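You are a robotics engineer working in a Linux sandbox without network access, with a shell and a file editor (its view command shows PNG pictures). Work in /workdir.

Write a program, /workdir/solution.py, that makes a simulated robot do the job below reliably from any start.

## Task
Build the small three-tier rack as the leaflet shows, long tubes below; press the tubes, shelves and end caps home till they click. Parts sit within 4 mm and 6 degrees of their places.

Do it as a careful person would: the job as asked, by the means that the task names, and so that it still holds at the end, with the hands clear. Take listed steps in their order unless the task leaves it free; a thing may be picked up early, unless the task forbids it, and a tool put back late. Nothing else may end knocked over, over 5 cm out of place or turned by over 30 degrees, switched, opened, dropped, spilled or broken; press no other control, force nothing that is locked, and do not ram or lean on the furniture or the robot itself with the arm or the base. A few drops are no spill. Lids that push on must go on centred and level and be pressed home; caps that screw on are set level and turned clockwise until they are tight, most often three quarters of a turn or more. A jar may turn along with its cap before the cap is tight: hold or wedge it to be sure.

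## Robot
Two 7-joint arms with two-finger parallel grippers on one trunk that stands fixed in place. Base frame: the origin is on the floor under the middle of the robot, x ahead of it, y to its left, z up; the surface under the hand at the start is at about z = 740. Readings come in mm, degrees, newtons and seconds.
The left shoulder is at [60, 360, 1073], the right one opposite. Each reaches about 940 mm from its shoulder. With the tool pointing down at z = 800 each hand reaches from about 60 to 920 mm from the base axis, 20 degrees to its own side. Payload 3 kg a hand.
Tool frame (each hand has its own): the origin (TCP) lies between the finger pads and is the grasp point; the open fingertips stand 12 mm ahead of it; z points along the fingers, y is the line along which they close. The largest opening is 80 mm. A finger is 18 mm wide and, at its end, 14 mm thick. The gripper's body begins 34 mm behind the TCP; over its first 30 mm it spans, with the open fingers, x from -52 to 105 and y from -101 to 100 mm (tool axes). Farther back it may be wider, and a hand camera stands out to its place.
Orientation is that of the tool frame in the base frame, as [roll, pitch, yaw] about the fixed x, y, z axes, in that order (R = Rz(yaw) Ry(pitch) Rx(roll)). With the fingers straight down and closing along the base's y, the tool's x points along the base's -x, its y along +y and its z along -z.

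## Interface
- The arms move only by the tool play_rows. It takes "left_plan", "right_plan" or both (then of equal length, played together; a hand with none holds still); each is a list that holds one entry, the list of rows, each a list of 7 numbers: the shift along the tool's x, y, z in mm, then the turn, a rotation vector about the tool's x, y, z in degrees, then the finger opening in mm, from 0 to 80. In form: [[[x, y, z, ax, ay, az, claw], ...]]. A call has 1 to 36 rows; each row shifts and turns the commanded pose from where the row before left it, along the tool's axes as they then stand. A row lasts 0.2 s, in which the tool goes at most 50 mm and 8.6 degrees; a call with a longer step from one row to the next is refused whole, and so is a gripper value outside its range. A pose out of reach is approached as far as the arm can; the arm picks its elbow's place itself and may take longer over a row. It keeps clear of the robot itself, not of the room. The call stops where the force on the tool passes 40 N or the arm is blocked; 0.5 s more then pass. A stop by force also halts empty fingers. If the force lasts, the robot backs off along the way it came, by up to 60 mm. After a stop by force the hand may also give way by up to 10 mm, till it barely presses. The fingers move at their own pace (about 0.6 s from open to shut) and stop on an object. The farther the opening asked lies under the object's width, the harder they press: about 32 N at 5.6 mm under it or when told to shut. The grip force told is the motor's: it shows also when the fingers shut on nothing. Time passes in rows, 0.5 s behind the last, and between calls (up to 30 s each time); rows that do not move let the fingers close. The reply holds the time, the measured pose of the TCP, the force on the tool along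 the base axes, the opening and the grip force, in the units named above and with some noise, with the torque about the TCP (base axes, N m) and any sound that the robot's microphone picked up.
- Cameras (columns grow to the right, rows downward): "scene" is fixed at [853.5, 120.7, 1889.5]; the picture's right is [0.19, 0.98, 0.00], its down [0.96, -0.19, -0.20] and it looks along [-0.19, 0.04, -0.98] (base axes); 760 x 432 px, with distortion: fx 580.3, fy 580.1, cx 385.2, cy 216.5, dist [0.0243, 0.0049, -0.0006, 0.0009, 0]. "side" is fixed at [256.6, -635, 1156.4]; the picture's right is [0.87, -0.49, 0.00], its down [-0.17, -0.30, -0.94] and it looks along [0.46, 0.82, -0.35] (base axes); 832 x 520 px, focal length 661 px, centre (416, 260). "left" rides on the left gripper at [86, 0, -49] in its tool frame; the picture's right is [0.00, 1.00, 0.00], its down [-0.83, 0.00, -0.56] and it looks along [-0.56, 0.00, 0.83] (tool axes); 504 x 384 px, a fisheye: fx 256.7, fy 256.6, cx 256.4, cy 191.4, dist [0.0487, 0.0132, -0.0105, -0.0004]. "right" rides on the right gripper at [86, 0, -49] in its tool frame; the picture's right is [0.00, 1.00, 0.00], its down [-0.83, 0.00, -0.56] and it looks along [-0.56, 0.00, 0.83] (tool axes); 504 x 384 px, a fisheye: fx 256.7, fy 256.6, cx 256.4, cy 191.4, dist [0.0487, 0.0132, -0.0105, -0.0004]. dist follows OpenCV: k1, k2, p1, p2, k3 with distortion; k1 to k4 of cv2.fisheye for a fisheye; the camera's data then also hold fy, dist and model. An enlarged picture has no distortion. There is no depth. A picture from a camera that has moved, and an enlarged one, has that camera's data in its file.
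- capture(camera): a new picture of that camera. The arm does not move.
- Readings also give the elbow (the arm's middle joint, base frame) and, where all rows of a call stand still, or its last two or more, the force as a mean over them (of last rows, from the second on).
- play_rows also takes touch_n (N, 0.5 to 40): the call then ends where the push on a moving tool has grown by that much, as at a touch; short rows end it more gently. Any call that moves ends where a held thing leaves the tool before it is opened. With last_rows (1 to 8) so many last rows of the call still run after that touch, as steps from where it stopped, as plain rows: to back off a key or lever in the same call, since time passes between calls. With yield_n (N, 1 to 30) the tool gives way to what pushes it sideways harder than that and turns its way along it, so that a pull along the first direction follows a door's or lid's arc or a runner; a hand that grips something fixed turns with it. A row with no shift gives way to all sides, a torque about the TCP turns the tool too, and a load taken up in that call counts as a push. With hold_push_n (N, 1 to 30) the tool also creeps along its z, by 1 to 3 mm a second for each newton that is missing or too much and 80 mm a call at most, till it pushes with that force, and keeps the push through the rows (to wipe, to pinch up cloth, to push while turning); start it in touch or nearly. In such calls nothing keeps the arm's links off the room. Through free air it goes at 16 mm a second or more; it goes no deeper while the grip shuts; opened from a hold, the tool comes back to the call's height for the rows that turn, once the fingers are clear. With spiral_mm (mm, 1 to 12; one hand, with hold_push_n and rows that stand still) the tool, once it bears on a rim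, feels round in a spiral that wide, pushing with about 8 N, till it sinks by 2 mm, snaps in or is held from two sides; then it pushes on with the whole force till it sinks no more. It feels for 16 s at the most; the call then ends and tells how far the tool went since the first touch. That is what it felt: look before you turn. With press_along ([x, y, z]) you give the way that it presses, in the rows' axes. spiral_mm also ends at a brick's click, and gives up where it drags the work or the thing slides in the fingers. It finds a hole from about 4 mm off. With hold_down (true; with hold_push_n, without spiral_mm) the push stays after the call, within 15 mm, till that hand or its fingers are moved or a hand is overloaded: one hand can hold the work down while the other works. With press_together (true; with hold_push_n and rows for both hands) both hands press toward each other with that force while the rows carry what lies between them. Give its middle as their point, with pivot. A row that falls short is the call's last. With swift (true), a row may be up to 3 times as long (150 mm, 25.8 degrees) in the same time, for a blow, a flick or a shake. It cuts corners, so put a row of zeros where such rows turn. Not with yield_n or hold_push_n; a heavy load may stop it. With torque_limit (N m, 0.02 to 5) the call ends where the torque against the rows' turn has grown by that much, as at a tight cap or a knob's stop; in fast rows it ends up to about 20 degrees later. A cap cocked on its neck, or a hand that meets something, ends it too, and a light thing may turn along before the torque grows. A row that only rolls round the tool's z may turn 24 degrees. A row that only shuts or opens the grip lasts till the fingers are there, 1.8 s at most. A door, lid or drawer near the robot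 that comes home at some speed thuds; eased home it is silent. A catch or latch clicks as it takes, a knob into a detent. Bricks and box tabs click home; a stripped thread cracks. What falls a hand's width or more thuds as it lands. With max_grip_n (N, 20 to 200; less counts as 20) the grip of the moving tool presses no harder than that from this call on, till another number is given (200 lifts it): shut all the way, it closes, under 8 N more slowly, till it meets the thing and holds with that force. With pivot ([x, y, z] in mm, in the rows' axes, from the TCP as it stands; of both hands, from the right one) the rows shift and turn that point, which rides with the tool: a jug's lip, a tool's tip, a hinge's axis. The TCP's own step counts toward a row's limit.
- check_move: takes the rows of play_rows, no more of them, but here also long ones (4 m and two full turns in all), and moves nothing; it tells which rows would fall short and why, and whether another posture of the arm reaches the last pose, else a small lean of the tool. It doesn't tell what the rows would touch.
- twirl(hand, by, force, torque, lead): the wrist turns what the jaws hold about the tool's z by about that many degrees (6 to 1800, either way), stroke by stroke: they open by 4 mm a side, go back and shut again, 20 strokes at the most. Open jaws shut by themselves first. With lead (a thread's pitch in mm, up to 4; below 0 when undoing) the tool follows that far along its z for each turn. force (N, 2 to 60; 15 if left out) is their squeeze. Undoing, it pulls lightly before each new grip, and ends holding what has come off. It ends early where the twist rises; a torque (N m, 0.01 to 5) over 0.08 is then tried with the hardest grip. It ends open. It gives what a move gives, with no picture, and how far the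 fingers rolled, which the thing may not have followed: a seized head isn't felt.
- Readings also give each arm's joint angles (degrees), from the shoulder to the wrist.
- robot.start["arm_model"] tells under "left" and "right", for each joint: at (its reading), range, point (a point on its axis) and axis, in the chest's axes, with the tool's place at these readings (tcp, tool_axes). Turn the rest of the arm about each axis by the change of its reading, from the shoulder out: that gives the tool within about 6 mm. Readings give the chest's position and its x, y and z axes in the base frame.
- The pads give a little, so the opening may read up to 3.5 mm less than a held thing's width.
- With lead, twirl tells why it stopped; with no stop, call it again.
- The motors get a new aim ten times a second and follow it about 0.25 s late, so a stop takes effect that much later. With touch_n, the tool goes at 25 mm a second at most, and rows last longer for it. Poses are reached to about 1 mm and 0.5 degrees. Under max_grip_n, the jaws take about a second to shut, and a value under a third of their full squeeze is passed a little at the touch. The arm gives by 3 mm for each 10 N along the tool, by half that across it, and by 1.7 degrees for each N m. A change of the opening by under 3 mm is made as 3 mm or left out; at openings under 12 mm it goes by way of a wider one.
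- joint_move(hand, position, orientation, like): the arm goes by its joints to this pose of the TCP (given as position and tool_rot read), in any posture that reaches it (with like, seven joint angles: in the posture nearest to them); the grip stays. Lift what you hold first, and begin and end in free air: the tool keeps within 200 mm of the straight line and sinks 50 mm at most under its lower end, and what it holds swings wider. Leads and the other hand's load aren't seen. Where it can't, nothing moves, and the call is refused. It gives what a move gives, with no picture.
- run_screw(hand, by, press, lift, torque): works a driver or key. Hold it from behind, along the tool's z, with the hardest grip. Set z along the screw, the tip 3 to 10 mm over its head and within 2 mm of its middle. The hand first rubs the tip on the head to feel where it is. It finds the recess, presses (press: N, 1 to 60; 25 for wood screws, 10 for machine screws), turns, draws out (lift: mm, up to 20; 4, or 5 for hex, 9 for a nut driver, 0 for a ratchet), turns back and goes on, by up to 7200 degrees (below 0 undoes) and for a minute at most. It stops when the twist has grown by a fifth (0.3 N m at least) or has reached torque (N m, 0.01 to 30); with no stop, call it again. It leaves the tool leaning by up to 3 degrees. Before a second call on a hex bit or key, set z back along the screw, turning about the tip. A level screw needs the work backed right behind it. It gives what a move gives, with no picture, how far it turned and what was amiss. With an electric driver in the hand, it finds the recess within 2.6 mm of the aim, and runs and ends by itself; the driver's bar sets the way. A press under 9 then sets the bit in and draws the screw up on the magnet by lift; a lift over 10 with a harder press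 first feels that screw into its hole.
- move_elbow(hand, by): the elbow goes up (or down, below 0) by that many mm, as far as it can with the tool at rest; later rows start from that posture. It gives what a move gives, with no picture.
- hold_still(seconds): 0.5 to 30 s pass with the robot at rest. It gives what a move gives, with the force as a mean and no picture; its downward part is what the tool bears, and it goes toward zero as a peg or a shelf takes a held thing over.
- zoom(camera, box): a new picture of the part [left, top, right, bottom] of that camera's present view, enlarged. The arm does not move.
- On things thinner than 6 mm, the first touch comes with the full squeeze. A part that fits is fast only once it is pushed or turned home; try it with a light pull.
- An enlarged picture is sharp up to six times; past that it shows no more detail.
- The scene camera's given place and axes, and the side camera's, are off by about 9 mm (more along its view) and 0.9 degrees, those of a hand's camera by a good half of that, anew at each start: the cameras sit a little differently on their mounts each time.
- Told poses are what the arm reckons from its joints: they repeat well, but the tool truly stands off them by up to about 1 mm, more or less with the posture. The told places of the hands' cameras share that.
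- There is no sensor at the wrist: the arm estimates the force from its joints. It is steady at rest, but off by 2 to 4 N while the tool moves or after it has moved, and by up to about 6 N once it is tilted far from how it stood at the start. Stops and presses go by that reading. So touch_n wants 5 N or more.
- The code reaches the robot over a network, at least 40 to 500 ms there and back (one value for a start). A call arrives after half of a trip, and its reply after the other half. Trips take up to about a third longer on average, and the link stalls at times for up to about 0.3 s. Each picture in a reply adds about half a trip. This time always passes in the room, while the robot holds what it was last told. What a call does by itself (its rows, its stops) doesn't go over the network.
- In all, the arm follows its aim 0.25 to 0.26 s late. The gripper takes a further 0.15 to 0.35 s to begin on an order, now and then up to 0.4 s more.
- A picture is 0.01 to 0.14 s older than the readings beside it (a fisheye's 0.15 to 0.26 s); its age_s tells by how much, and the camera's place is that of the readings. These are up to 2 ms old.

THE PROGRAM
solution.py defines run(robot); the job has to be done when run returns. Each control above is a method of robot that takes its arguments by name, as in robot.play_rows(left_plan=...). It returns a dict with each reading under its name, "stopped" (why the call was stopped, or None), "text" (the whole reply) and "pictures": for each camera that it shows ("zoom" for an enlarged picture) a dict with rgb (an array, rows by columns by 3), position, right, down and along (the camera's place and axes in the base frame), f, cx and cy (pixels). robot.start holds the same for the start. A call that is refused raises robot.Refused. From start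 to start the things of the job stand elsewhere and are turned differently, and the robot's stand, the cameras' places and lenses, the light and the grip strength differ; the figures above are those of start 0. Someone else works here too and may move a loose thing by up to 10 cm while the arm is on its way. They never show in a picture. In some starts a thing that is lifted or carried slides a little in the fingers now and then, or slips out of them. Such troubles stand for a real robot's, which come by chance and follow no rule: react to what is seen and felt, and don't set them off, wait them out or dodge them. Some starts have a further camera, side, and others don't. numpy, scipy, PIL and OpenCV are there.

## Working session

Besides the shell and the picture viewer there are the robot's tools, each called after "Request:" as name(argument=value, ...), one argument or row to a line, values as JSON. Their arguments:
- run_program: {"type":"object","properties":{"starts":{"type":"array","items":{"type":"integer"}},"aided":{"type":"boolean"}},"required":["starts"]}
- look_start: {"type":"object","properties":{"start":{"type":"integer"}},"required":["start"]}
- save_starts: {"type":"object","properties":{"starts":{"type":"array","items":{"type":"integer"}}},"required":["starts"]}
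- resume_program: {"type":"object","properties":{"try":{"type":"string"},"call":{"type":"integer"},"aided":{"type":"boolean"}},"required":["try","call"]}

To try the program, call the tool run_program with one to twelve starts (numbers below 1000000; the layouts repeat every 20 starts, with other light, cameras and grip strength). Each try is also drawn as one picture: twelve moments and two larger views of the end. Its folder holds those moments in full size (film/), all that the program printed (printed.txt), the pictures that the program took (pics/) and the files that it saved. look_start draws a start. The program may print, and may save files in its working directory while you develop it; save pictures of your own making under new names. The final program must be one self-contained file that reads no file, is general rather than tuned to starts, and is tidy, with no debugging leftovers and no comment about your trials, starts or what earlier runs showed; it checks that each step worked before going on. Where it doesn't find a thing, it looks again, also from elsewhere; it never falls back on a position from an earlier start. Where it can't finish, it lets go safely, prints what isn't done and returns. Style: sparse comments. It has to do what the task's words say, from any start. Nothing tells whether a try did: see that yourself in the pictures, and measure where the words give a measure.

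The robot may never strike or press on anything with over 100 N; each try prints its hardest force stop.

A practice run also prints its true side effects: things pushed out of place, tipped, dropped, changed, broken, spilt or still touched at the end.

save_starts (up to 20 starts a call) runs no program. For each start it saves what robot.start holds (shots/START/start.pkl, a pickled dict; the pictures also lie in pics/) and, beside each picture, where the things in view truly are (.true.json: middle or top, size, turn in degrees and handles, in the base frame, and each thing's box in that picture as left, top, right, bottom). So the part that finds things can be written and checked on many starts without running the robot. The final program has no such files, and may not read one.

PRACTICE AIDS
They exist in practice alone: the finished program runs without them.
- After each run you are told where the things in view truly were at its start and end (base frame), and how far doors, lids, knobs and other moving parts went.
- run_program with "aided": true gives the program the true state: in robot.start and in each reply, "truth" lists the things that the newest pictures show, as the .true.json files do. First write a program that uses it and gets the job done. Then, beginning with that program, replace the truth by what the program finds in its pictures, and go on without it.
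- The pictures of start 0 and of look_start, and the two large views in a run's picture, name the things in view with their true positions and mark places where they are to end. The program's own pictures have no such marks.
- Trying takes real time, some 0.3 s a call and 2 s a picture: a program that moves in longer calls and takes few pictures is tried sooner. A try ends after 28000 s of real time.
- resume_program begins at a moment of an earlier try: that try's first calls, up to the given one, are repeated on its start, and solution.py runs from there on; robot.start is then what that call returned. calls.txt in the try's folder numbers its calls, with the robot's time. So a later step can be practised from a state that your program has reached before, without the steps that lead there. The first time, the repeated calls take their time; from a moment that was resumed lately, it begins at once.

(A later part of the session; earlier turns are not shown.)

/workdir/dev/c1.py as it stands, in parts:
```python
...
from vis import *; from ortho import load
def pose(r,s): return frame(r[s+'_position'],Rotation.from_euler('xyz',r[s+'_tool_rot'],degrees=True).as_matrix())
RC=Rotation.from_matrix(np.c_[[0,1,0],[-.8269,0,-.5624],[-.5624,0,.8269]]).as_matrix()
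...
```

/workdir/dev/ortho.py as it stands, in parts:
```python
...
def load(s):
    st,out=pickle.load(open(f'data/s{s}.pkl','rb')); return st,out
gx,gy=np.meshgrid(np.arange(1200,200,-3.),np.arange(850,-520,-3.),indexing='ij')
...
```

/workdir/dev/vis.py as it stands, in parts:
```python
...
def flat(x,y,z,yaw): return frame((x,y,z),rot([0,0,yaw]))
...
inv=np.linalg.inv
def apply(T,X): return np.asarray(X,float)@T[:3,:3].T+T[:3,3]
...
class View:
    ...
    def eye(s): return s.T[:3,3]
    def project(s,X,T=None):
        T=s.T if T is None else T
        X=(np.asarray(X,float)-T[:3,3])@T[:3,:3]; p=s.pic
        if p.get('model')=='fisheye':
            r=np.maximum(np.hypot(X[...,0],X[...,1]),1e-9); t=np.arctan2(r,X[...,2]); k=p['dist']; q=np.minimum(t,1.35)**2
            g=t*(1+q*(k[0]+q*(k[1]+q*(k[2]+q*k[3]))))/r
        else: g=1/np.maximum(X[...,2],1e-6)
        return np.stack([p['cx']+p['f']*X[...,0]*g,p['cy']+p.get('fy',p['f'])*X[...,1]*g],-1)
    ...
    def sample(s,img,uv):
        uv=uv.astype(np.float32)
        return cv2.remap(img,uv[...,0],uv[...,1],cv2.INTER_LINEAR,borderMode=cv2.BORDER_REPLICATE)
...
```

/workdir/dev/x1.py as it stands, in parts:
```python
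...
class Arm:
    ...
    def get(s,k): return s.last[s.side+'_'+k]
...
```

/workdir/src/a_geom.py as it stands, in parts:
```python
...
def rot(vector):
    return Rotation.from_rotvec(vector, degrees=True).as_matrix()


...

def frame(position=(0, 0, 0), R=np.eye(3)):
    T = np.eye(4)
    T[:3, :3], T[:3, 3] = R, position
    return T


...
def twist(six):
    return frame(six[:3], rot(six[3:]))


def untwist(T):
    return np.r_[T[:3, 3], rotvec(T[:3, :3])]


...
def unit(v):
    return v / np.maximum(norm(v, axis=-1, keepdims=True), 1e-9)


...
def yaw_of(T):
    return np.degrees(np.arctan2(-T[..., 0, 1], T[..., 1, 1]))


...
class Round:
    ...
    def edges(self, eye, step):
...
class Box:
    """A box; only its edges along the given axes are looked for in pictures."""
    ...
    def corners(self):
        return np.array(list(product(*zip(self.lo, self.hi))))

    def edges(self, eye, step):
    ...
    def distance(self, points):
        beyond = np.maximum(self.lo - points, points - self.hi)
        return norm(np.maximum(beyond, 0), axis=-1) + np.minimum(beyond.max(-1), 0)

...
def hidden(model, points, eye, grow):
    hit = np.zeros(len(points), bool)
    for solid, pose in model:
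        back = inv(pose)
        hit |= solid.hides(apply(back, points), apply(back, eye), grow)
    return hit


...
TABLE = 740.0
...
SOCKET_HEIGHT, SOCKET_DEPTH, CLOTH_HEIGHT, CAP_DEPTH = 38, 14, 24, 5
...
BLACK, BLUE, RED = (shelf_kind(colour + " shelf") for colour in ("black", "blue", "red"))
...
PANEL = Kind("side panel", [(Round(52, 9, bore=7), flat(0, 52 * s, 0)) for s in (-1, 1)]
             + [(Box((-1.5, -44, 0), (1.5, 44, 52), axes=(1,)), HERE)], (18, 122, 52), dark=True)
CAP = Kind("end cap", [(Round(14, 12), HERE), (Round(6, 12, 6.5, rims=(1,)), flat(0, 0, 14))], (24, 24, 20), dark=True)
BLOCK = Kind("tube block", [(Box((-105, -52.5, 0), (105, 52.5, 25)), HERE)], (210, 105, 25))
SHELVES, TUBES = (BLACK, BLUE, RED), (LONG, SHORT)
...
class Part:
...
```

View /workdir/v/t1.png

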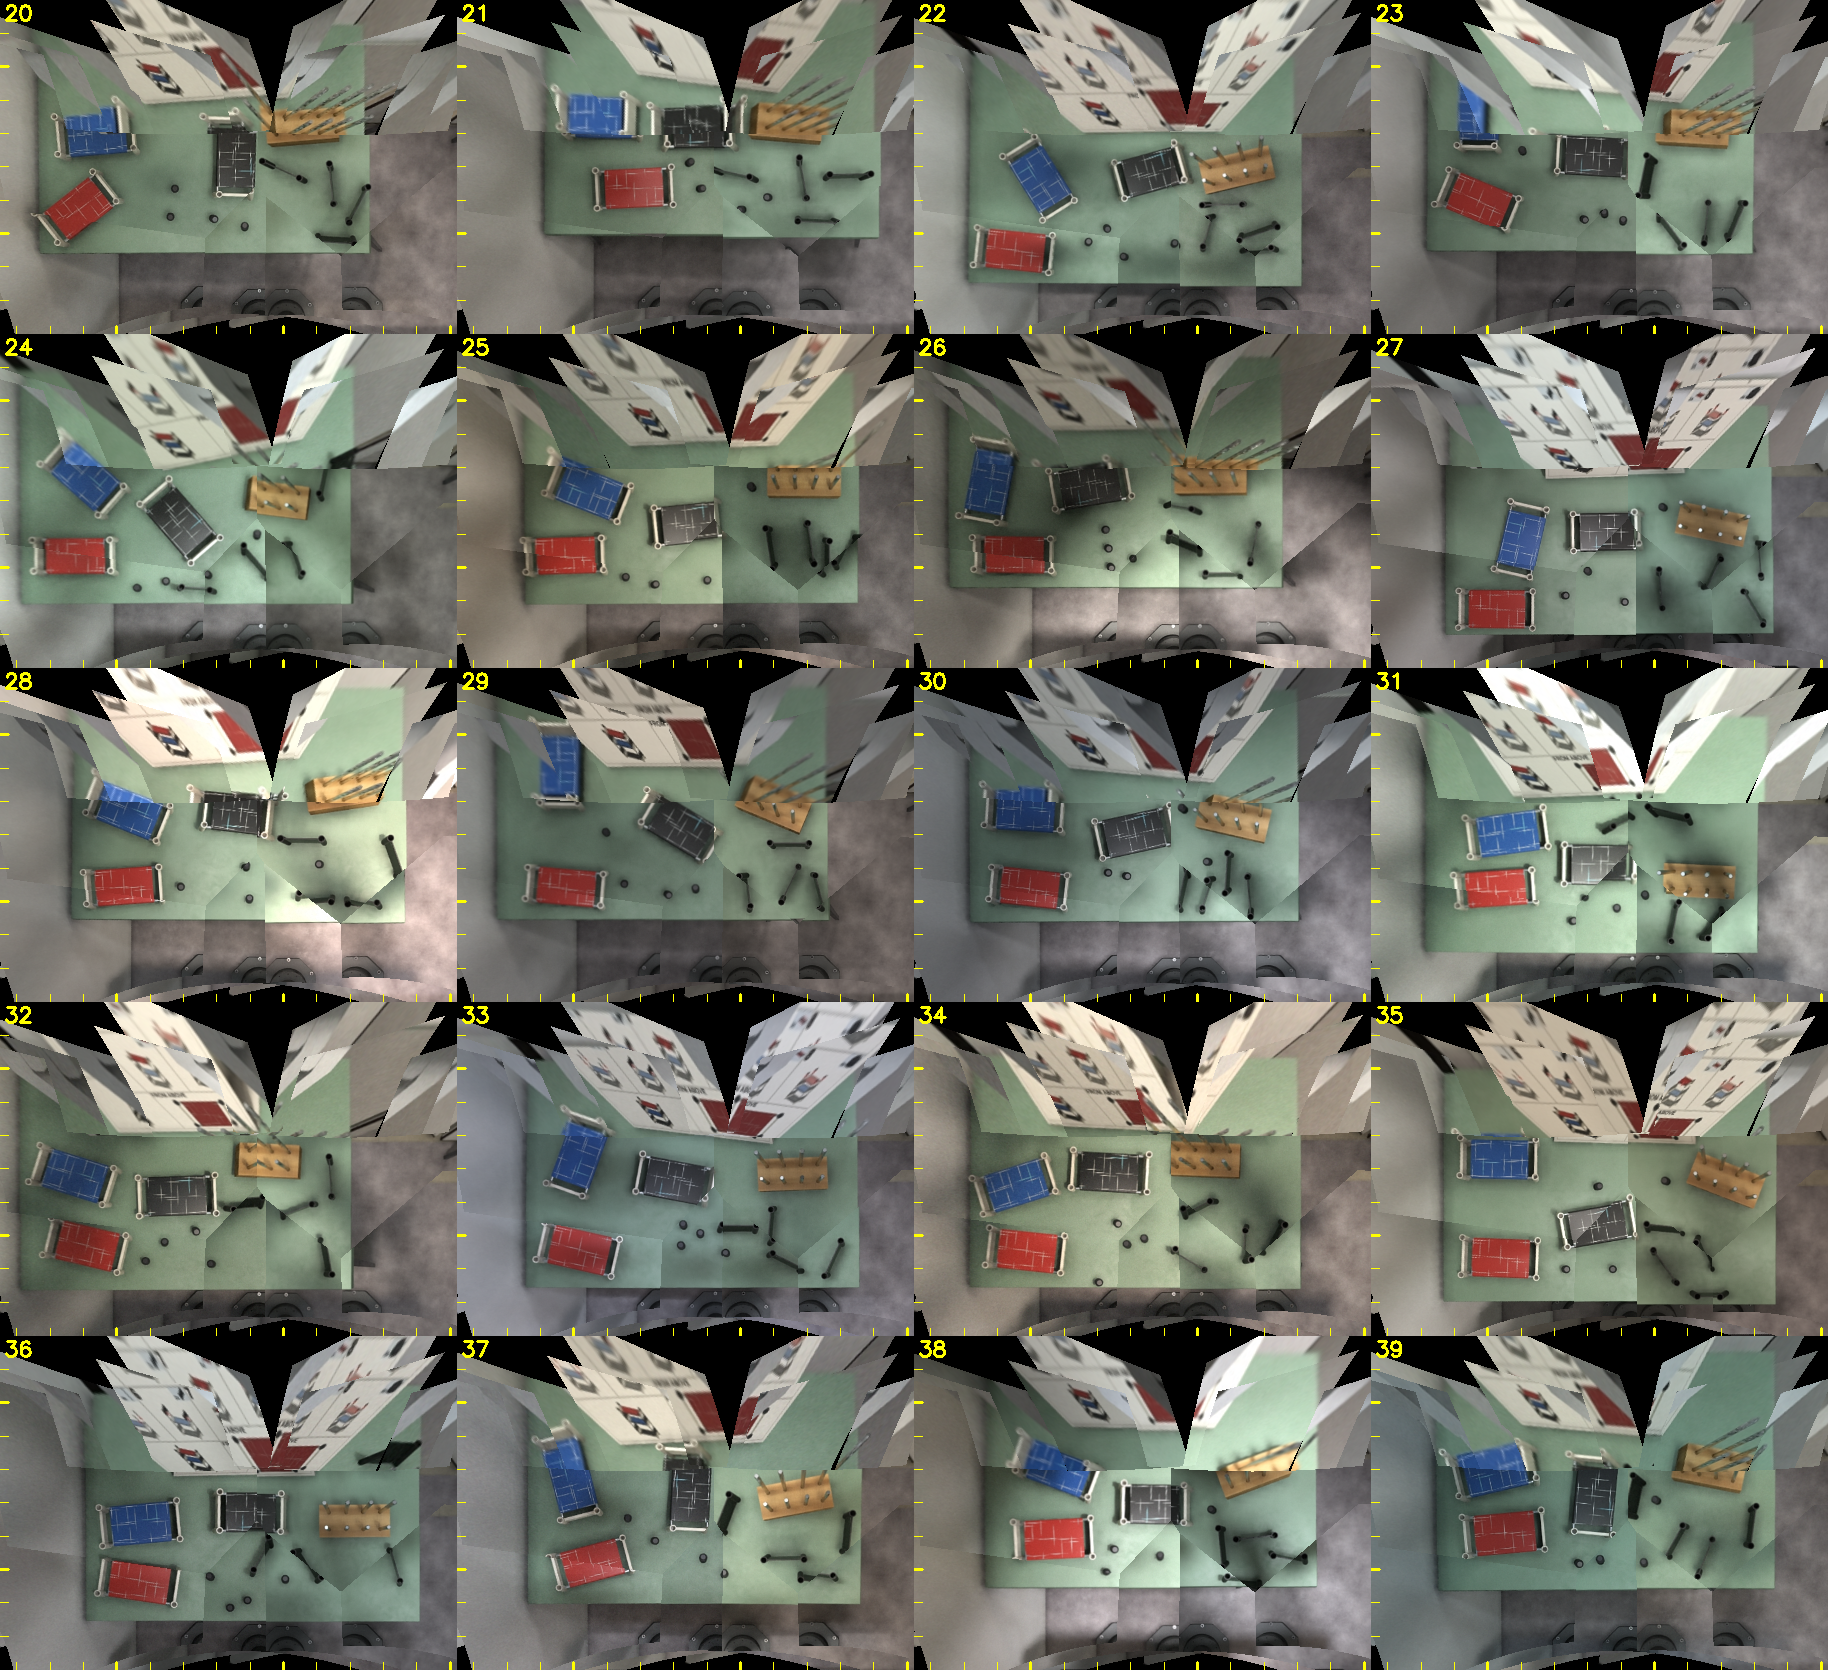

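View /workdir/v/t2.png

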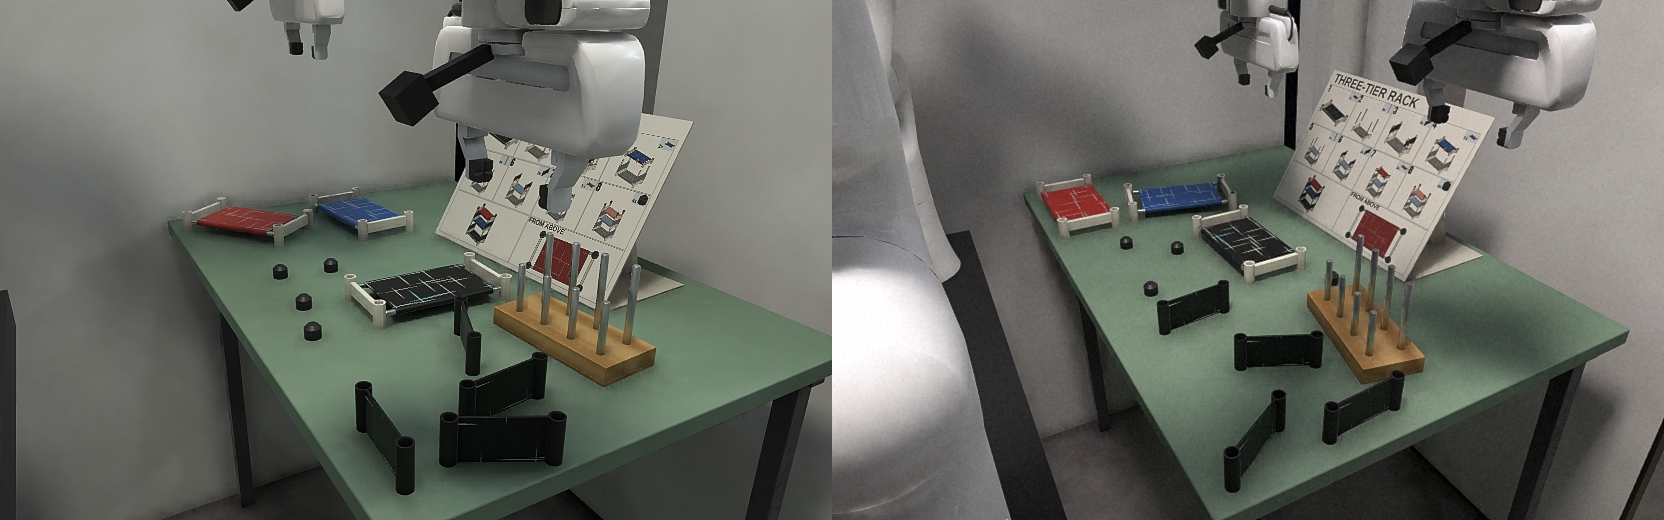

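```bash
cd /workdir; cat > dev/c2.py <<'E'
import sys,json,glob; sys.path.insert(0,'dev')
from vis import *; from ortho import load
ims=[]
for s in (22,24,27,31,33,35):
    st,out=load(s); T={}
    for f in glob.glob(f'shots/{s-20}/pics/*.true.json'):
        for t in json.load(open(f))['things']:
            if 'tube' in t['name']: T[tuple(t['centre'])]=t
    c=np.mean([k[:2] for k in T],0); yaw=list(T.values())[0]['yaw']; B=flat(*c,740,yaw)
    print(s,len(T),np.round(apply(inv(B),list(T))[:,:2]).astype(int).tolist())
    v=min((View(o['pic']) for o in out),key=lambda v:np.linalg.norm(v.eye[:2]-c))
    gx,gy=np.meshgrid(np.arange(-130,130,.6),np.arange(80,-80,-.6))
    im=v.sample(v.rgb,v.project(apply(B,np.dstack([gx,gy,gx*0+25]))))[:,:,::-1].copy()
    cv2.rectangle(im,(int(25/.6),int(27.5/.6)),(int(235/.6),int(132.5/.6)),(0,0,255),1)
    for k in T: p=apply(inv(B),k); cv2.circle(im,(int((p[0]+130)/.6),int((80-p[1])/.6)),8,(255,0,0),1)
    ims.append(im)
cv2.imwrite('v/blk.png',np.vstack([np.hstack(ims[:3]),np.hstack(ims[3:])]))
E
python3 dev/c2.py; ls runs/007_start7/*.pkl runs/012_start15/*.pkl runs/013_start15/*.pkl | head -50 | tr '\n' ' '
```

```text
22 8 [[-72, 24], [-24, 24], [24, 24], [72, 24], [-72, -24], [-24, -24], [24, -24], [72, -24]]
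24 8 [[-72, 24], [-24, 24], [24, 24], [72, 24], [-72, -24], [-24, -24], [24, -24], [72, -24]]
27 8 [[-72, 24], [-24, 24], [24, 24], [72, 24], [-72, -24], [-24, -24], [24, -24], [72, -24]]
31 8 [[-72, 25], [-24, 24], [24, 24], [72, 24], [-72, -24], [-24, -24], [24, -24], [72, -25]]
33 8 [[-72, 24], [-24, 24], [24, 24], [72, 24], [-72, -24], [-24, -24], [24, -24], [72, -24]]
35 8 [[-72, 24], [-24, 24], [24, 24], [72, 24], [-72, -24], [-24, -24], [24, -24], [72, -24]]
runs/007_start7/calright0.pkl runs/007_start7/calright1.pkl runs/007_start7/calright2.pkl runs/007_start7/calright3.pkl runs/007_start7/t0a.pkl runs/007_start7/t0b.pkl runs/007_start7/t0c.pkl runs/007_start7/t1a.pkl runs/007_start7/t1b.pkl runs/007_start7/t1c.pkl runs/007_start7/t2a.pkl runs/007_start7/t2b.pkl runs/007_start7/t2c.pkl runs/007_start7/t3a.pkl runs/007_start7/t3b.pkl runs/012_start15/sh-1.pkl runs/012_start15/sh1.pkl ls: cannot access 'runs/013_start15/*.pkl': No such file or directory
```

View /workdir/v/blk.png

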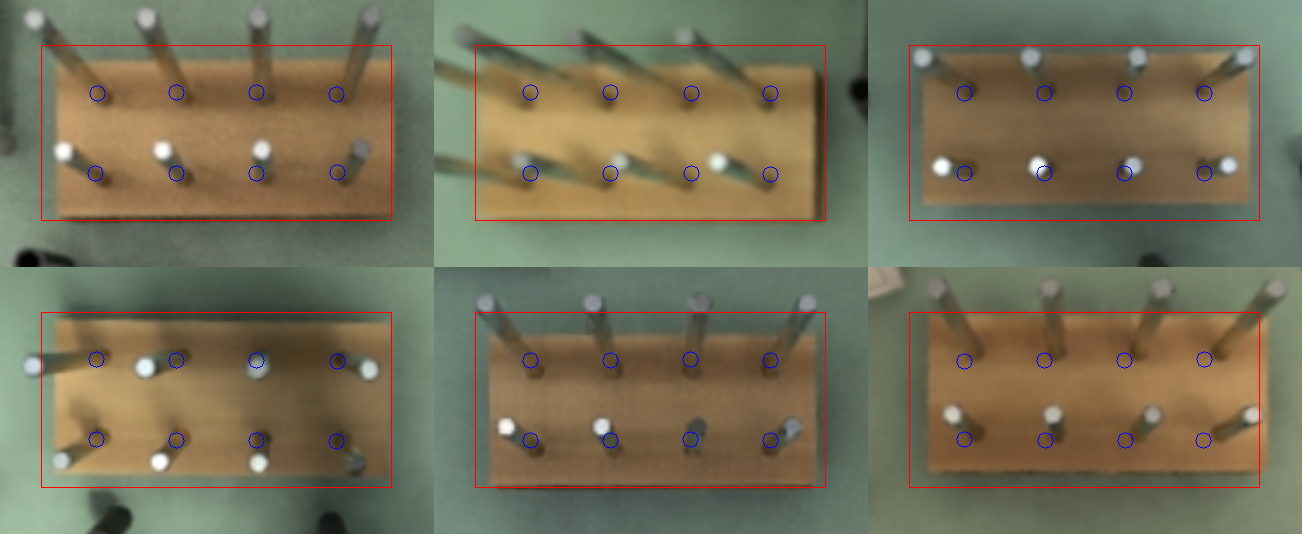

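```bash
cd /workdir; sed -i 's/Box((-105, -52.5, 0), (105, 52.5, 25)), HERE)\], (210, 105, 25))/Box((-100, -46, 0), (100, 46, 25)), HERE)], (200, 92, 25))/' src/a_geom.py
cat > src/b_view.py <<'E'

# ---------------------------------------------------------------- fitting models to pictures

def gripper_boxes(opening):
    half = opening / 2
    boxes = [Box((-36, -102, -125), (36, 102, -34))]
    for s in (-1, 1):
        boxes += [Box((-10, s * half, -12), (10, s * (half + 15), 12)),
                  Box((-12, s * (half + 2), -36), (12, s * (half + 28), -10))]
    return boxes


def camera_pose(picture):
    axes = np.c_[picture["right"], picture["down"], picture["along"]]
    return frame(picture["position"], Rotation.from_matrix(axes).as_matrix())


def project(picture, camera, points):
    p = (np.asarray(points, float) - camera[:3, 3]) @ camera[:3, :3]
    if picture.get("model") == "fisheye":
        r = np.maximum(np.hypot(p[..., 0], p[..., 1]), 1e-9)
        angle = np.arctan2(r, p[..., 2])
        gain = angle * np.polyval([*picture["dist"][::-1], 1], np.minimum(angle, 1.35) ** 2) / r
    else:
        gain = 1 / np.maximum(p[..., 2], 1e-6)
    return np.stack([picture["cx"] + picture["f"] * p[..., 0] * gain,
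                     picture["cy"] + picture.get("fy", picture["f"]) * p[..., 1] * gain], -1)


def remounted(camera, tool, error):
    """The camera pose with its mounting error (shift and turn in the tool's axes) taken in."""
    axes = tool[:3, :3]
    return frame(camera[:3, 3] + axes @ error[:3], rot(axes @ error[3:]) @ camera[:3, :3])


def sample(image, uv):
    uv = uv.astype(np.float32)
    return cv2.remap(image, uv[..., 0], uv[..., 1], cv2.INTER_LINEAR, borderMode=cv2.BORDER_REPLICATE)


class View:
    """A picture from a hand camera. `error` is that hand's own array, so later calibration reaches old views."""

    def __init__(self, picture, tool, opening, error):
        self.picture, self.tool, self.error = picture, tool, error
        self.told = camera_pose(picture)
        self.image = cv2.GaussianBlur(picture["rgb"].astype(np.float32), (0, 0), 0.9)
        self.gripper = [(box, tool) for box in gripper_boxes(opening)]

    @property
    def camera(self):
        return remounted(self.told, self.tool, self.error)

    @property
    def eye(self):
        return self.camera[:3, 3]

    def project(self, points):
        return project(self.picture, self.camera, points)

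    def inside(self, uv):
        return ((uv > 3) & (uv < np.array(self.image.shape[1::-1]) - 4)).all(-1)

    def sees(self, points):
        """Whether the points lie in the picture, away from the gripper."""
        ray = (points - self.eye) @ self.tool[:3, :3]
        return self.inside(self.project(points)) & (-ray[..., 0] < 1.19 * ray[..., 2])

    def outline(self, model, T, blockers=(), silhouette=False):
        """Visible edge points and their tangents, in the model's frame."""
        back, eye = inv(T), self.eye
        points, tangents = [], []
        for solid, pose in model:
            p, t = solid.edges(apply(inv(pose) @ back, eye), 2.0)
            points.append(apply(pose, p))
            tangents.append(t @ pose[:3, :3].T)
        points, tangents = np.vstack(points), np.vstack(tangents)
        keep = self.inside(self.project(apply(T, points)))
        points, tangents, own_eye = points[keep], tangents[keep], apply(back, eye)
        keep = ~hidden(model, points, own_eye, -0.12)
        keep &= ~hidden([*self.gripper, *blockers], apply(T, points), eye, 1.5)
        if silhouette:
            aside = unit(np.cross(points - own_eye, tangents))
            covered = [hidden(model, own_eye + 3 * (points + s * aside - own_eye), own_eye, 0) for s in (-1, 1)]
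            keep &= ~(covered[0] & covered[1])
        return points[keep], tangents[keep]

    def normals(self, points, tangents):
        uv = self.project(points)
        return uv, unit(self.project(points + 0.2 * tangents) - uv)[:, ::-1] * [1, -1]

    def edges_near(self, T, points, tangents, reach):
        """For each model point the likeliest picture edge within `reach` pixels: place, normal and weight."""
        uv, normal = self.normals(apply(T, points), tangents @ T[:3, :3].T)
        offsets = np.arange(-reach - 1, reach + 1.01, 0.5)
        across = uv[:, None] + offsets[:, None] * normal[:, None]
        along = (normal[:, ::-1] * [1, -1])[:, None]
        profile = sum(sample(self.image, across + k * along) for k in (-1.2, 0, 1.2)) / 3
        slope = norm(profile[:, 2:] - profile[:, :-2], axis=2)
        a, b, c, offsets = slope[:, :-2], slope[:, 1:-1], slope[:, 2:], offsets[2:-2]
        merit = np.where((b >= a) & (b > c), b / (b + 8) * np.exp(-0.5 * (offsets / reach) ** 2), 0)
        best = np.arange(len(uv)), merit.argmax(1)
        a, b, c, found = a[best], b[best], c[best], merit[best] > 0
        offset = found * (offsets[best[1]] + 0.25 * (a - c) / np.minimum(a - 2 * b + c, -1e-6))
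        return uv + offset[:, None] * normal, normal, found * b ** 2 / (b ** 2 + 16)


def search(view, model, T, span, step, turns=(0,), lifts=(0,), **outline):
    """Slides and turns the model on the level to where its outline lies best on the picture's edges."""
    points, tangents = view.outline(model, T, **outline)
    if len(points) < 8:
        return T
    some = slice(None, None, len(points) // 300 + 1)
    points, tangents = points[some], tangents[some]
    world = apply(T, points)
    pixels = norm(view.project(world + step * view.told[:3, 0]) - view.project(world), axis=1).mean()
    image = cv2.GaussianBlur(view.image, (0, 0), max(0.4 * pixels, 0.3))
    gx, gy = cv2.Sobel(image, -1, 1, 0) / 8, cv2.Sobel(image, -1, 0, 1) / 8
    steps = np.arange(-span, span + 0.01, step)
    shifts = np.array(list(product(steps, steps, lifts)))
    best_score, best = -1, T
    for turn in turns:
        turned = T @ flat(0, 0, 0, turn)
        world = apply(turned, points)
        normal = view.normals(world, tangents @ turned[:3, :3].T)[1]
        uv = view.project(world + shifts[:, None])
        slope = norm(sample(gx, uv) * normal[:, :1] + sample(gy, uv) * normal[:, 1:], axis=2) * view.inside(uv)
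        score = (slope / (slope + 5)).mean(1)
        if score.max() > best_score:
            best_score, best = score.max(), frame(shifts[score.argmax()]) @ turned
    return best


def fit(views, model, prior, sigma, reaches=(6, 4, 3, 2, 2), start=None, **outline):
    """Refines a pose against picture edges. Returns it with the share of the outline that was matched."""
    x = np.zeros(6) if start is None else untwist(inv(prior) @ start)
    stiffness = np.array(sigma, float) ** -2
    for reach in reaches:
        T, matches = prior @ twist(x), []
        for view in views:
            points, tangents = view.outline(model, T, **outline)
            if len(points) >= 8:
                matches.append((view.picture, view.camera, points, *view.edges_near(T, points, tangents, reach)))
        if not matches:
            return T, 0.0
        weights = np.concatenate([match[-1] for match in matches])

        def misses(x):
            T = prior @ twist(x)
            return np.concatenate([((project(picture, camera, apply(T, points)) - uv) * normal).sum(1)
                                   for picture, camera, points, uv, normal, _ in matches])

        miss = misses(x)
        J = np.array([(misses(x + 1e-3 * e) - miss) / 1e-3 for e in np.eye(6)]).T
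        for _ in range(3):
            w = weights / (1 + (miss / max(reach / 4, 0.4)) ** 2) / 4
            x = x - np.linalg.solve(J.T @ (J * w[:, None]) + np.diag(stiffness), J.T @ (w * miss) + stiffness * x)
            miss = misses(x)
    return prior @ twist(x), float((weights * (abs(miss) < 0.8)).mean())


def level(T):
    return flat(*T[:3, 3], yaw_of(T))


def locate(views, model, T, span, turn=0.0, **outline):
    """Finds an upright thing near T."""
    step = max(span / 6, 1.0)
    turns = np.arange(-turn, turn + 0.01, step) if turn else (0,)
    T = search(views[0], model, T, span, step, turns, **outline)
    T, quality = fit(views, model, T, (3, 3, 0.3, 0.02, 0.02, 2 if turn else 0.01), **outline)
    return level(T), quality


def solve_mounting(sightings, model, T, error):
    """Fits a camera's mounting error and the pose of the thing that it saw from several sides."""
    spread = np.array([5, 5, 5, 0.5, 0.5, 0.5, 12, 12, 1.5, 0.05, 0.05, 3])

    def misses(x):
        pose = T @ twist(x[6:])
        return np.concatenate(
            [((project(view.picture, remounted(view.told, view.tool, x[:6]), apply(pose, points)) - uv) * normal).sum(1)
             * np.sqrt(weight) for view, points, uv, normal, weight in sightings] + [3 * x / spread])

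    x = least_squares(misses, np.r_[error, np.zeros(6)], loss="soft_l1").x
    return x[:6], level(T @ twist(x[6:]))

E
cat > src/c_map.py <<'E'

# ---------------------------------------------------------------- finding things on the table

CELL = 3.0
ORIGIN = np.array([220.0, -520.0])
GRID = ORIGIN + CELL * np.stack(np.mgrid[:290, :460], -1)


def cells(xy):
    index = np.round((np.asarray(xy)[..., :2] - ORIGIN) / CELL).astype(int)
    return np.clip(index[..., 0], 0, GRID.shape[0] - 1), np.clip(index[..., 1], 0, GRID.shape[1] - 1)


def grid_at(z):
    return np.dstack([GRID, np.full(GRID.shape[:2], z)])


def footprint(part, margin):
    local = apply(inv(part.T), grid_at(0) + [0, 0, part.T[2, 3]])
    return part.kind.box.distance(local) <= margin


def ramp(x, lo, hi):
    return np.clip((x - lo) / (hi - lo), 0, 1)


def disc(radius):
    return cv2.getStructuringElement(cv2.MORPH_ELLIPSE, (2 * int(radius / CELL) + 1,) * 2)


def stencil(shape, yaw):
    """The mean over the cells where shape(x, y) holds, as a filter kernel."""
    x, y = CELL * np.mgrid[-48:49, -48:49]
    c, s = np.cos(np.radians(yaw)), np.sin(np.radians(yaw))
    mask = shape(abs(c * x + s * y), abs(c * y - s * x))
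    return (mask / mask.sum()).astype(np.float32)


def match(terms, yaws):
    """Best score and yaw in each cell; a term is (map, shape, weight)."""
    scores = np.array([sum(weight * cv2.filter2D(image, -1, stencil(shape, yaw)) for image, shape, weight in terms)
                       for yaw in yaws])
    return scores.max(0), np.asarray(yaws)[scores.argmax(0)]


def peaks(score, yaw, floor, apart, most):
    score = score.copy()
    for _ in range(most):
        best = np.unravel_index(score.argmax(), score.shape)
        if score[best] < floor:
            return
        yield flat(*GRID[best], TABLE, yaw[best])
        score[norm(GRID - GRID[best], axis=2) < apart] = -np.inf


class Survey:
    """Colour maps of the table, merged from wide pictures."""

    def __init__(self, views):
        self.views = views
        self.colours = [None] * len(views)
        for error in {id(view.error) for view in views}:
            own = [i for i, view in enumerate(views) if id(view.error) == error]
            tint = self.table_tint([views[i] for i in own])
            for i in own:
                self.colours[i] = self.classify(views[i], tint)
        self.layers = {}

    @staticmethod
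    def tint(image):
        log = np.log(image + 10)
        return log[..., [0, 2]] - log[..., 1:2]

    def table_tint(self, views):
        ground = grid_at(TABLE)[::3, ::3]
        tints = np.vstack([self.tint(sample(view.image, view.project(ground)))[
            view.sees(ground) & (norm(ground - view.eye, axis=2)[...] < 480)] for view in views])
        greenness = -tints.sum(1)
        centre = np.median(tints[greenness > np.percentile(greenness, 50)], axis=0)
        for _ in range(5):
            centre = np.median(tints[norm(tints - centre, axis=1) < 0.08], axis=0)
        return centre

    def classify(self, view, table_tint):
        tint = self.tint(view.image) - table_tint
        red, blue = tint[..., 0], tint[..., 1]
        light = view.image.mean(2)
        alike = ramp(norm(tint, axis=2), 0.2, 0.12)
        bare = (alike * (light > 0.5 * np.median(light[alike > 0.5]))).astype(np.float32)
        spread = [cv2.GaussianBlur(cv2.resize(image, None, fx=0.25, fy=0.25, interpolation=cv2.INTER_AREA), (0, 0), 7)
                  for image in (bare * light, bare)]
        around = cv2.resize((spread[0] + 1e-3 * np.median(light)) / (spread[1] + 1e-3), light.shape[::-1])
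        dark = ramp(light / around, 0.65, 0.45) * ramp(norm(tint, axis=2), 0.8, 0.6)
        layers = dict(table=alike * (1 - dark), dark=dark, red=ramp(red, 0.8, 1.0) * ramp(red - blue, 0.5, 0.7),
                      blue=ramp(blue, 0.4, 0.6), wood=ramp(red, 0.25, 0.4) * ramp(red, 1.0, 0.8) * ramp(blue, -0.08, -0.2))
        return {name: layer.astype(np.float32) for name, layer in layers.items()}

    def layer(self, colour, height):
        """How much of that colour the pictures show at that height over the table; near pictures count more."""
        if height not in self.layers:
            points = grid_at(TABLE + height)
            self.layers[height] = [(view.project(points), view.sees(points) * (400 / norm(points - view.eye, axis=2)) ** 6)
                                   for view in self.views]
        total = sum(sample(colours[colour], uv) * weight for colours, (uv, weight) in zip(self.colours, self.layers[height]))
        return (total / (sum(weight for _, weight in self.layers[height]) + 1e-4)).astype(np.float32)

    def nearest(self, T, count):
        def rank(view):
            return norm(view.eye - T[:3, 3]) + 1000 * (~view.sees(T[:3, 3] + [[60, 0, 0], [-60, 0, 0]])).sum()
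        return sorted(self.views, key=rank)[:count]

    def find_large(self, kind, taken):
        """Pose of a shelf or the block, or None."""
        other = 1 - self.layer("table", CLOTH_HEIGHT)
        if kind is BLACK:
            colour = other - sum(self.layer(name, CLOTH_HEIGHT) for name in ("red", "blue", "wood"))
        else:
            colour = self.layer({RED: "red", BLUE: "blue", BLOCK: "wood"}[kind], CLOTH_HEIGHT)
        a, b = (98, 44) if kind is BLOCK else (81, 54)
        long, wide = kind.size[0] / 2, kind.size[1] / 2
        terms = [(colour, lambda x, y: (x < a) & (y < b), 1.0),
                 (other, lambda x, y: (x < long + 22) & (y < wide + 22) & ((x > long + 4) | (y > wide + 4)), -0.7)]
        if kind is BLACK:
            terms += [(other, lambda x, y: (abs(x - 100) < 9) & (y < 58), 0.3)]
        else:
            terms += [(colour, lambda x, y: (x < a + 16) & (y < b + 16) & ((x > a + 4) | (y > b + 4)), -0.5)]
        score, yaw = match(terms, np.arange(0, 180, 5))
        score[taken] = -1
        found = [locate(self.nearest(T, 1), kind.model, T, 15, 7.5) for T in peaks(score, yaw, 0.3, 60, 3)]
        T, quality = max(found, key=lambda f: f[1], default=(None, 0))
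        log('large', kind.name, score.max(), [f[1] for f in found])
        return T if quality > 0.3 else None

    def table_top(self, parts):
        """The cells that are bare table or lie under or between the parts."""
        top = self.layer("table", 0) > 0.5
        for part in parts:
            top |= footprint(part, 14)
        top = cv2.morphologyEx(top.astype(np.uint8), cv2.MORPH_OPEN, disc(7))
        _, labels, stats, _ = cv2.connectedComponentsWithStats(top)
        top = (labels == 1 + stats[1:, cv2.CC_STAT_AREA].argmax()).astype(np.uint8)
        top = cv2.morphologyEx(np.pad(top, 40), cv2.MORPH_CLOSE, disc(75))[40:-40, 40:-40]
        return top > 0

    def find_small(self, allowed, blockers, panels, caps):
        """The upright panels and caps in the allowed cells."""
        low, middle, high = (self.layer("dark", height) for height in (9, 26, 44))
        upright = np.minimum(np.minimum(low, middle), high)
        score, yaw = match([(upright, lambda x, y: np.hypot(x, y - 52) < 7, 0.6),
                            (upright, lambda x, y: (x < 2.5) & (y < 42), 0.4),
                            (upright, lambda x, y: (abs(x - 15) < 4) & (y < 40), -0.3)], np.arange(0, 180, 4))
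        found = []
        for T in peaks(np.where(allowed, score, 0), yaw, 0.4, 18, 3 * panels):
            T, quality = locate(self.nearest(T, 2), PANEL.model, T, 4, 3, blockers=blockers, silhouette=True)
            log('panel', T[:2, 3], yaw_of(T), score[cells(T[:3, 3])], quality)
            found.append((quality + score[cells(T[:3, 3])], quality, Part(PANEL, T)))
        parts = self.best_apart(found, panels, 0.3)
        for part in parts:
            allowed = allowed & ~footprint(part, 9)
        blockers = blockers + [solid for part in parts for solid in part.model]
        score, yaw = match([(low, lambda x, y: np.hypot(x, y) < 10, 1.0),
                            (low, lambda x, y: abs(np.hypot(x, y) - 23) < 3, -1.0)], [0])
        found = []
        for T in peaks(np.where(allowed, score, 0), yaw, 0.3, 20, 3 * caps):
            T, quality = locate(self.nearest(T, 2), CAP.model, T, 4, blockers=blockers, silhouette=True)
            log('cap', T[:2, 3], score[cells(T[:3, 3])], quality)
            found.append((quality + score[cells(T[:3, 3])], quality, Part(CAP, T)))
        return parts + self.best_apart(found, caps, 0.3)

    @staticmethod
    def best_apart(found, count, floor):
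        parts = []
        for _, quality, part in sorted(found, key=lambda f: -f[0]):
            clash = any(other.kind.box.distance(apply(inv(other.T), part.surface)).min() < -2 for other in parts)
            if quality > floor and not clash and len(parts) < count:
                parts.append(part)
        return parts

E
cat > dev/off.py <<'E'
import sys,pickle,json,glob,time
src=''.join(open(f'src/{n}.py').read() for n in('a_geom','b_view','c_map')); exec(src)
np.set_printoptions(precision=2,suppress=True,linewidth=160)
V=len(sys.argv)>1
def log(*a):
    if V: print('   ',*[np.round(x,2) if not isinstance(x,str) else x for x in a])
def pose(r,s): return frame(r[s+'_position'],Rotation.from_euler('xyz',r[s+'_tool_rot'],degrees=True).as_matrix())
def truth(s):
    T={}
    for f in glob.glob(f'shots/{s%20}/pics/*.true.json'):
        for t in json.load(open(f))['things']: T[(t['name'],tuple(t['centre']))]=t
    return list(T.values())
ims=[]
for s in map(int,sys.argv[1:] or range(20,40)):
    st,out=pickle.load(open(f'data/s{s}.pkl','rb')); E={k:np.zeros(6) for k in('left','right')}; t0=time.time()
    views=[View(o['pic'],pose(o['read'],o['side']),80,E[o['side']]) for o in out]
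    S=Survey(views); taken=np.zeros(GRID.shape[:2],bool); parts=[]; tr=truth(s); msg=''
    for k in(RED,BLUE,BLOCK,BLACK):
        T=S.find_large(k,taken)
        if T is None: msg+=' MISSING '+k.name; continue
        p=Part(k,T); parts.append(p); taken|=footprint(p,40)
        c=np.mean([t['centre'][:2] for t in tr if (k.name.split()[0] in t['name'])],0); msg+=f' {k.name[:4]} {norm(c-p.xy):.0f}'
    top=S.table_top(parts); al=cv2.erode(top.astype(np.uint8),disc(9))>0
    for p in parts: al&=~footprint(p,8)
    sm=S.find_small(al,[x for p in parts for x in p.model],4,4)
    msg+=' panels '+str([int(min(norm(p.xy-t['centre'][:2]) for t in tr if 'panel' in t['name'])) for p in sm if p.kind is PANEL])+f' caps {sum(p.kind is CAP for p in sm)}'
    print(s,msg,f'{time.time()-t0:.1f}s')
    im=np.dstack([S.layer('dark',26),S.layer('table',0)*.5+top*.2,S.layer('wood',24)*.5+S.layer('red',24)])*255; im=np.ascontiguousarray(im.clip(0,255).astype(np.uint8))
    for p in parts+sm:
        c=(apply(p.T,p.kind.box.corners()[[0,2,6,4]])[:,:2]-ORIGIN)/CELL; cv2.polylines(im,[np.int32(c[:,::-1].round())],True,(255,255,255),1)
    im=np.ascontiguousarray(im[::-1,::-1]); cv2.putText(im,str(s),(4,20),0,.7,(0,255,255),2); ims.append(im)
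while len(ims)%4: ims.append(ims[0]*0)
cv2.imwrite('v/maps.png',np.vstack([np.hstack(ims[i:i+4]) for i in range(0,len(ims),4)]))
E
python3 dev/off.py
```

```text
20  red  7 MISSING blue shelf MISSING tube block MISSING black shelf panels [3, 3, 3, 0] caps 4 10.9s
21  red  3 MISSING blue shelf MISSING tube block MISSING black shelf panels [10, 11, 3, 9] caps 4 7.6s
22  red  6 blue 5 tube 6 blac 3 panels [7, 7, 7, 6] caps 4 7.9s
23  red  6 MISSING blue shelf MISSING tube block blac 2 panels [11, 12, 14, 11] caps 4 7.1s
24  red  6 MISSING blue shelf tube 5 blac 5 panels [6, 4, 6, 5] caps 4 6.9s
25  red  6 blue 6 tube 8 blac 4 panels [3, 3, 3, 1] caps 4 8.8s
26  red  4 blue 6 MISSING tube block MISSING black shelf panels [3, 4, 4, 3] caps 4 7.6s
27  red  4 blue 6 tube 4 blac 1 panels [5, 4, 7, 2] caps 4 8.5s
28  red  3 blue 3 MISSING tube block MISSING black shelf panels [8, 13, 12, 9] caps 4 7.6s
29  red  7 MISSING blue shelf MISSING tube block blac 3 panels [7, 7, 8, 8] caps 4 9.9s
30  red  6 blue 7 tube 3 blac 4 panels [3, 2, 4, 5] caps 4 8.5s
31  red  8 blue 10 tube 4 blac 10 panels [3, 3, 2, 16] caps 4 9.7s
32  red  9 blue 8 tube 7 blac 8 panels [8, 6, 6, 6] caps 4 8.5s
33  red  2 blue 1 tube 5 blac 4 panels [4, 2, 3, 4] caps 4 9.8s
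34  red  4 blue 7 tube 2 blac 5 panels [4, 5, 5, 4] caps 4 8.9s
35  red  6 blue 5 tube 8 blac 5 panels [8, 7, 10, 7] caps 4 9.0s
36  red  2 blue 2 tube 4 blac 4 panels [4, 4, 3] caps 4 9.1s
37  red  3 blue 23 tube 8 MISSING black shelf panels [6, 5, 3, 7] caps 4 10.8s
38  red  5 MISSING blue shelf MISSING tube block blac 5 panels [6, 6, 5, 4] caps 4 8.8s
39  red  5 MISSING blue shelf MISSING tube block blac 2 panels [6, 5, 5, 4] caps 4 8.4s
```

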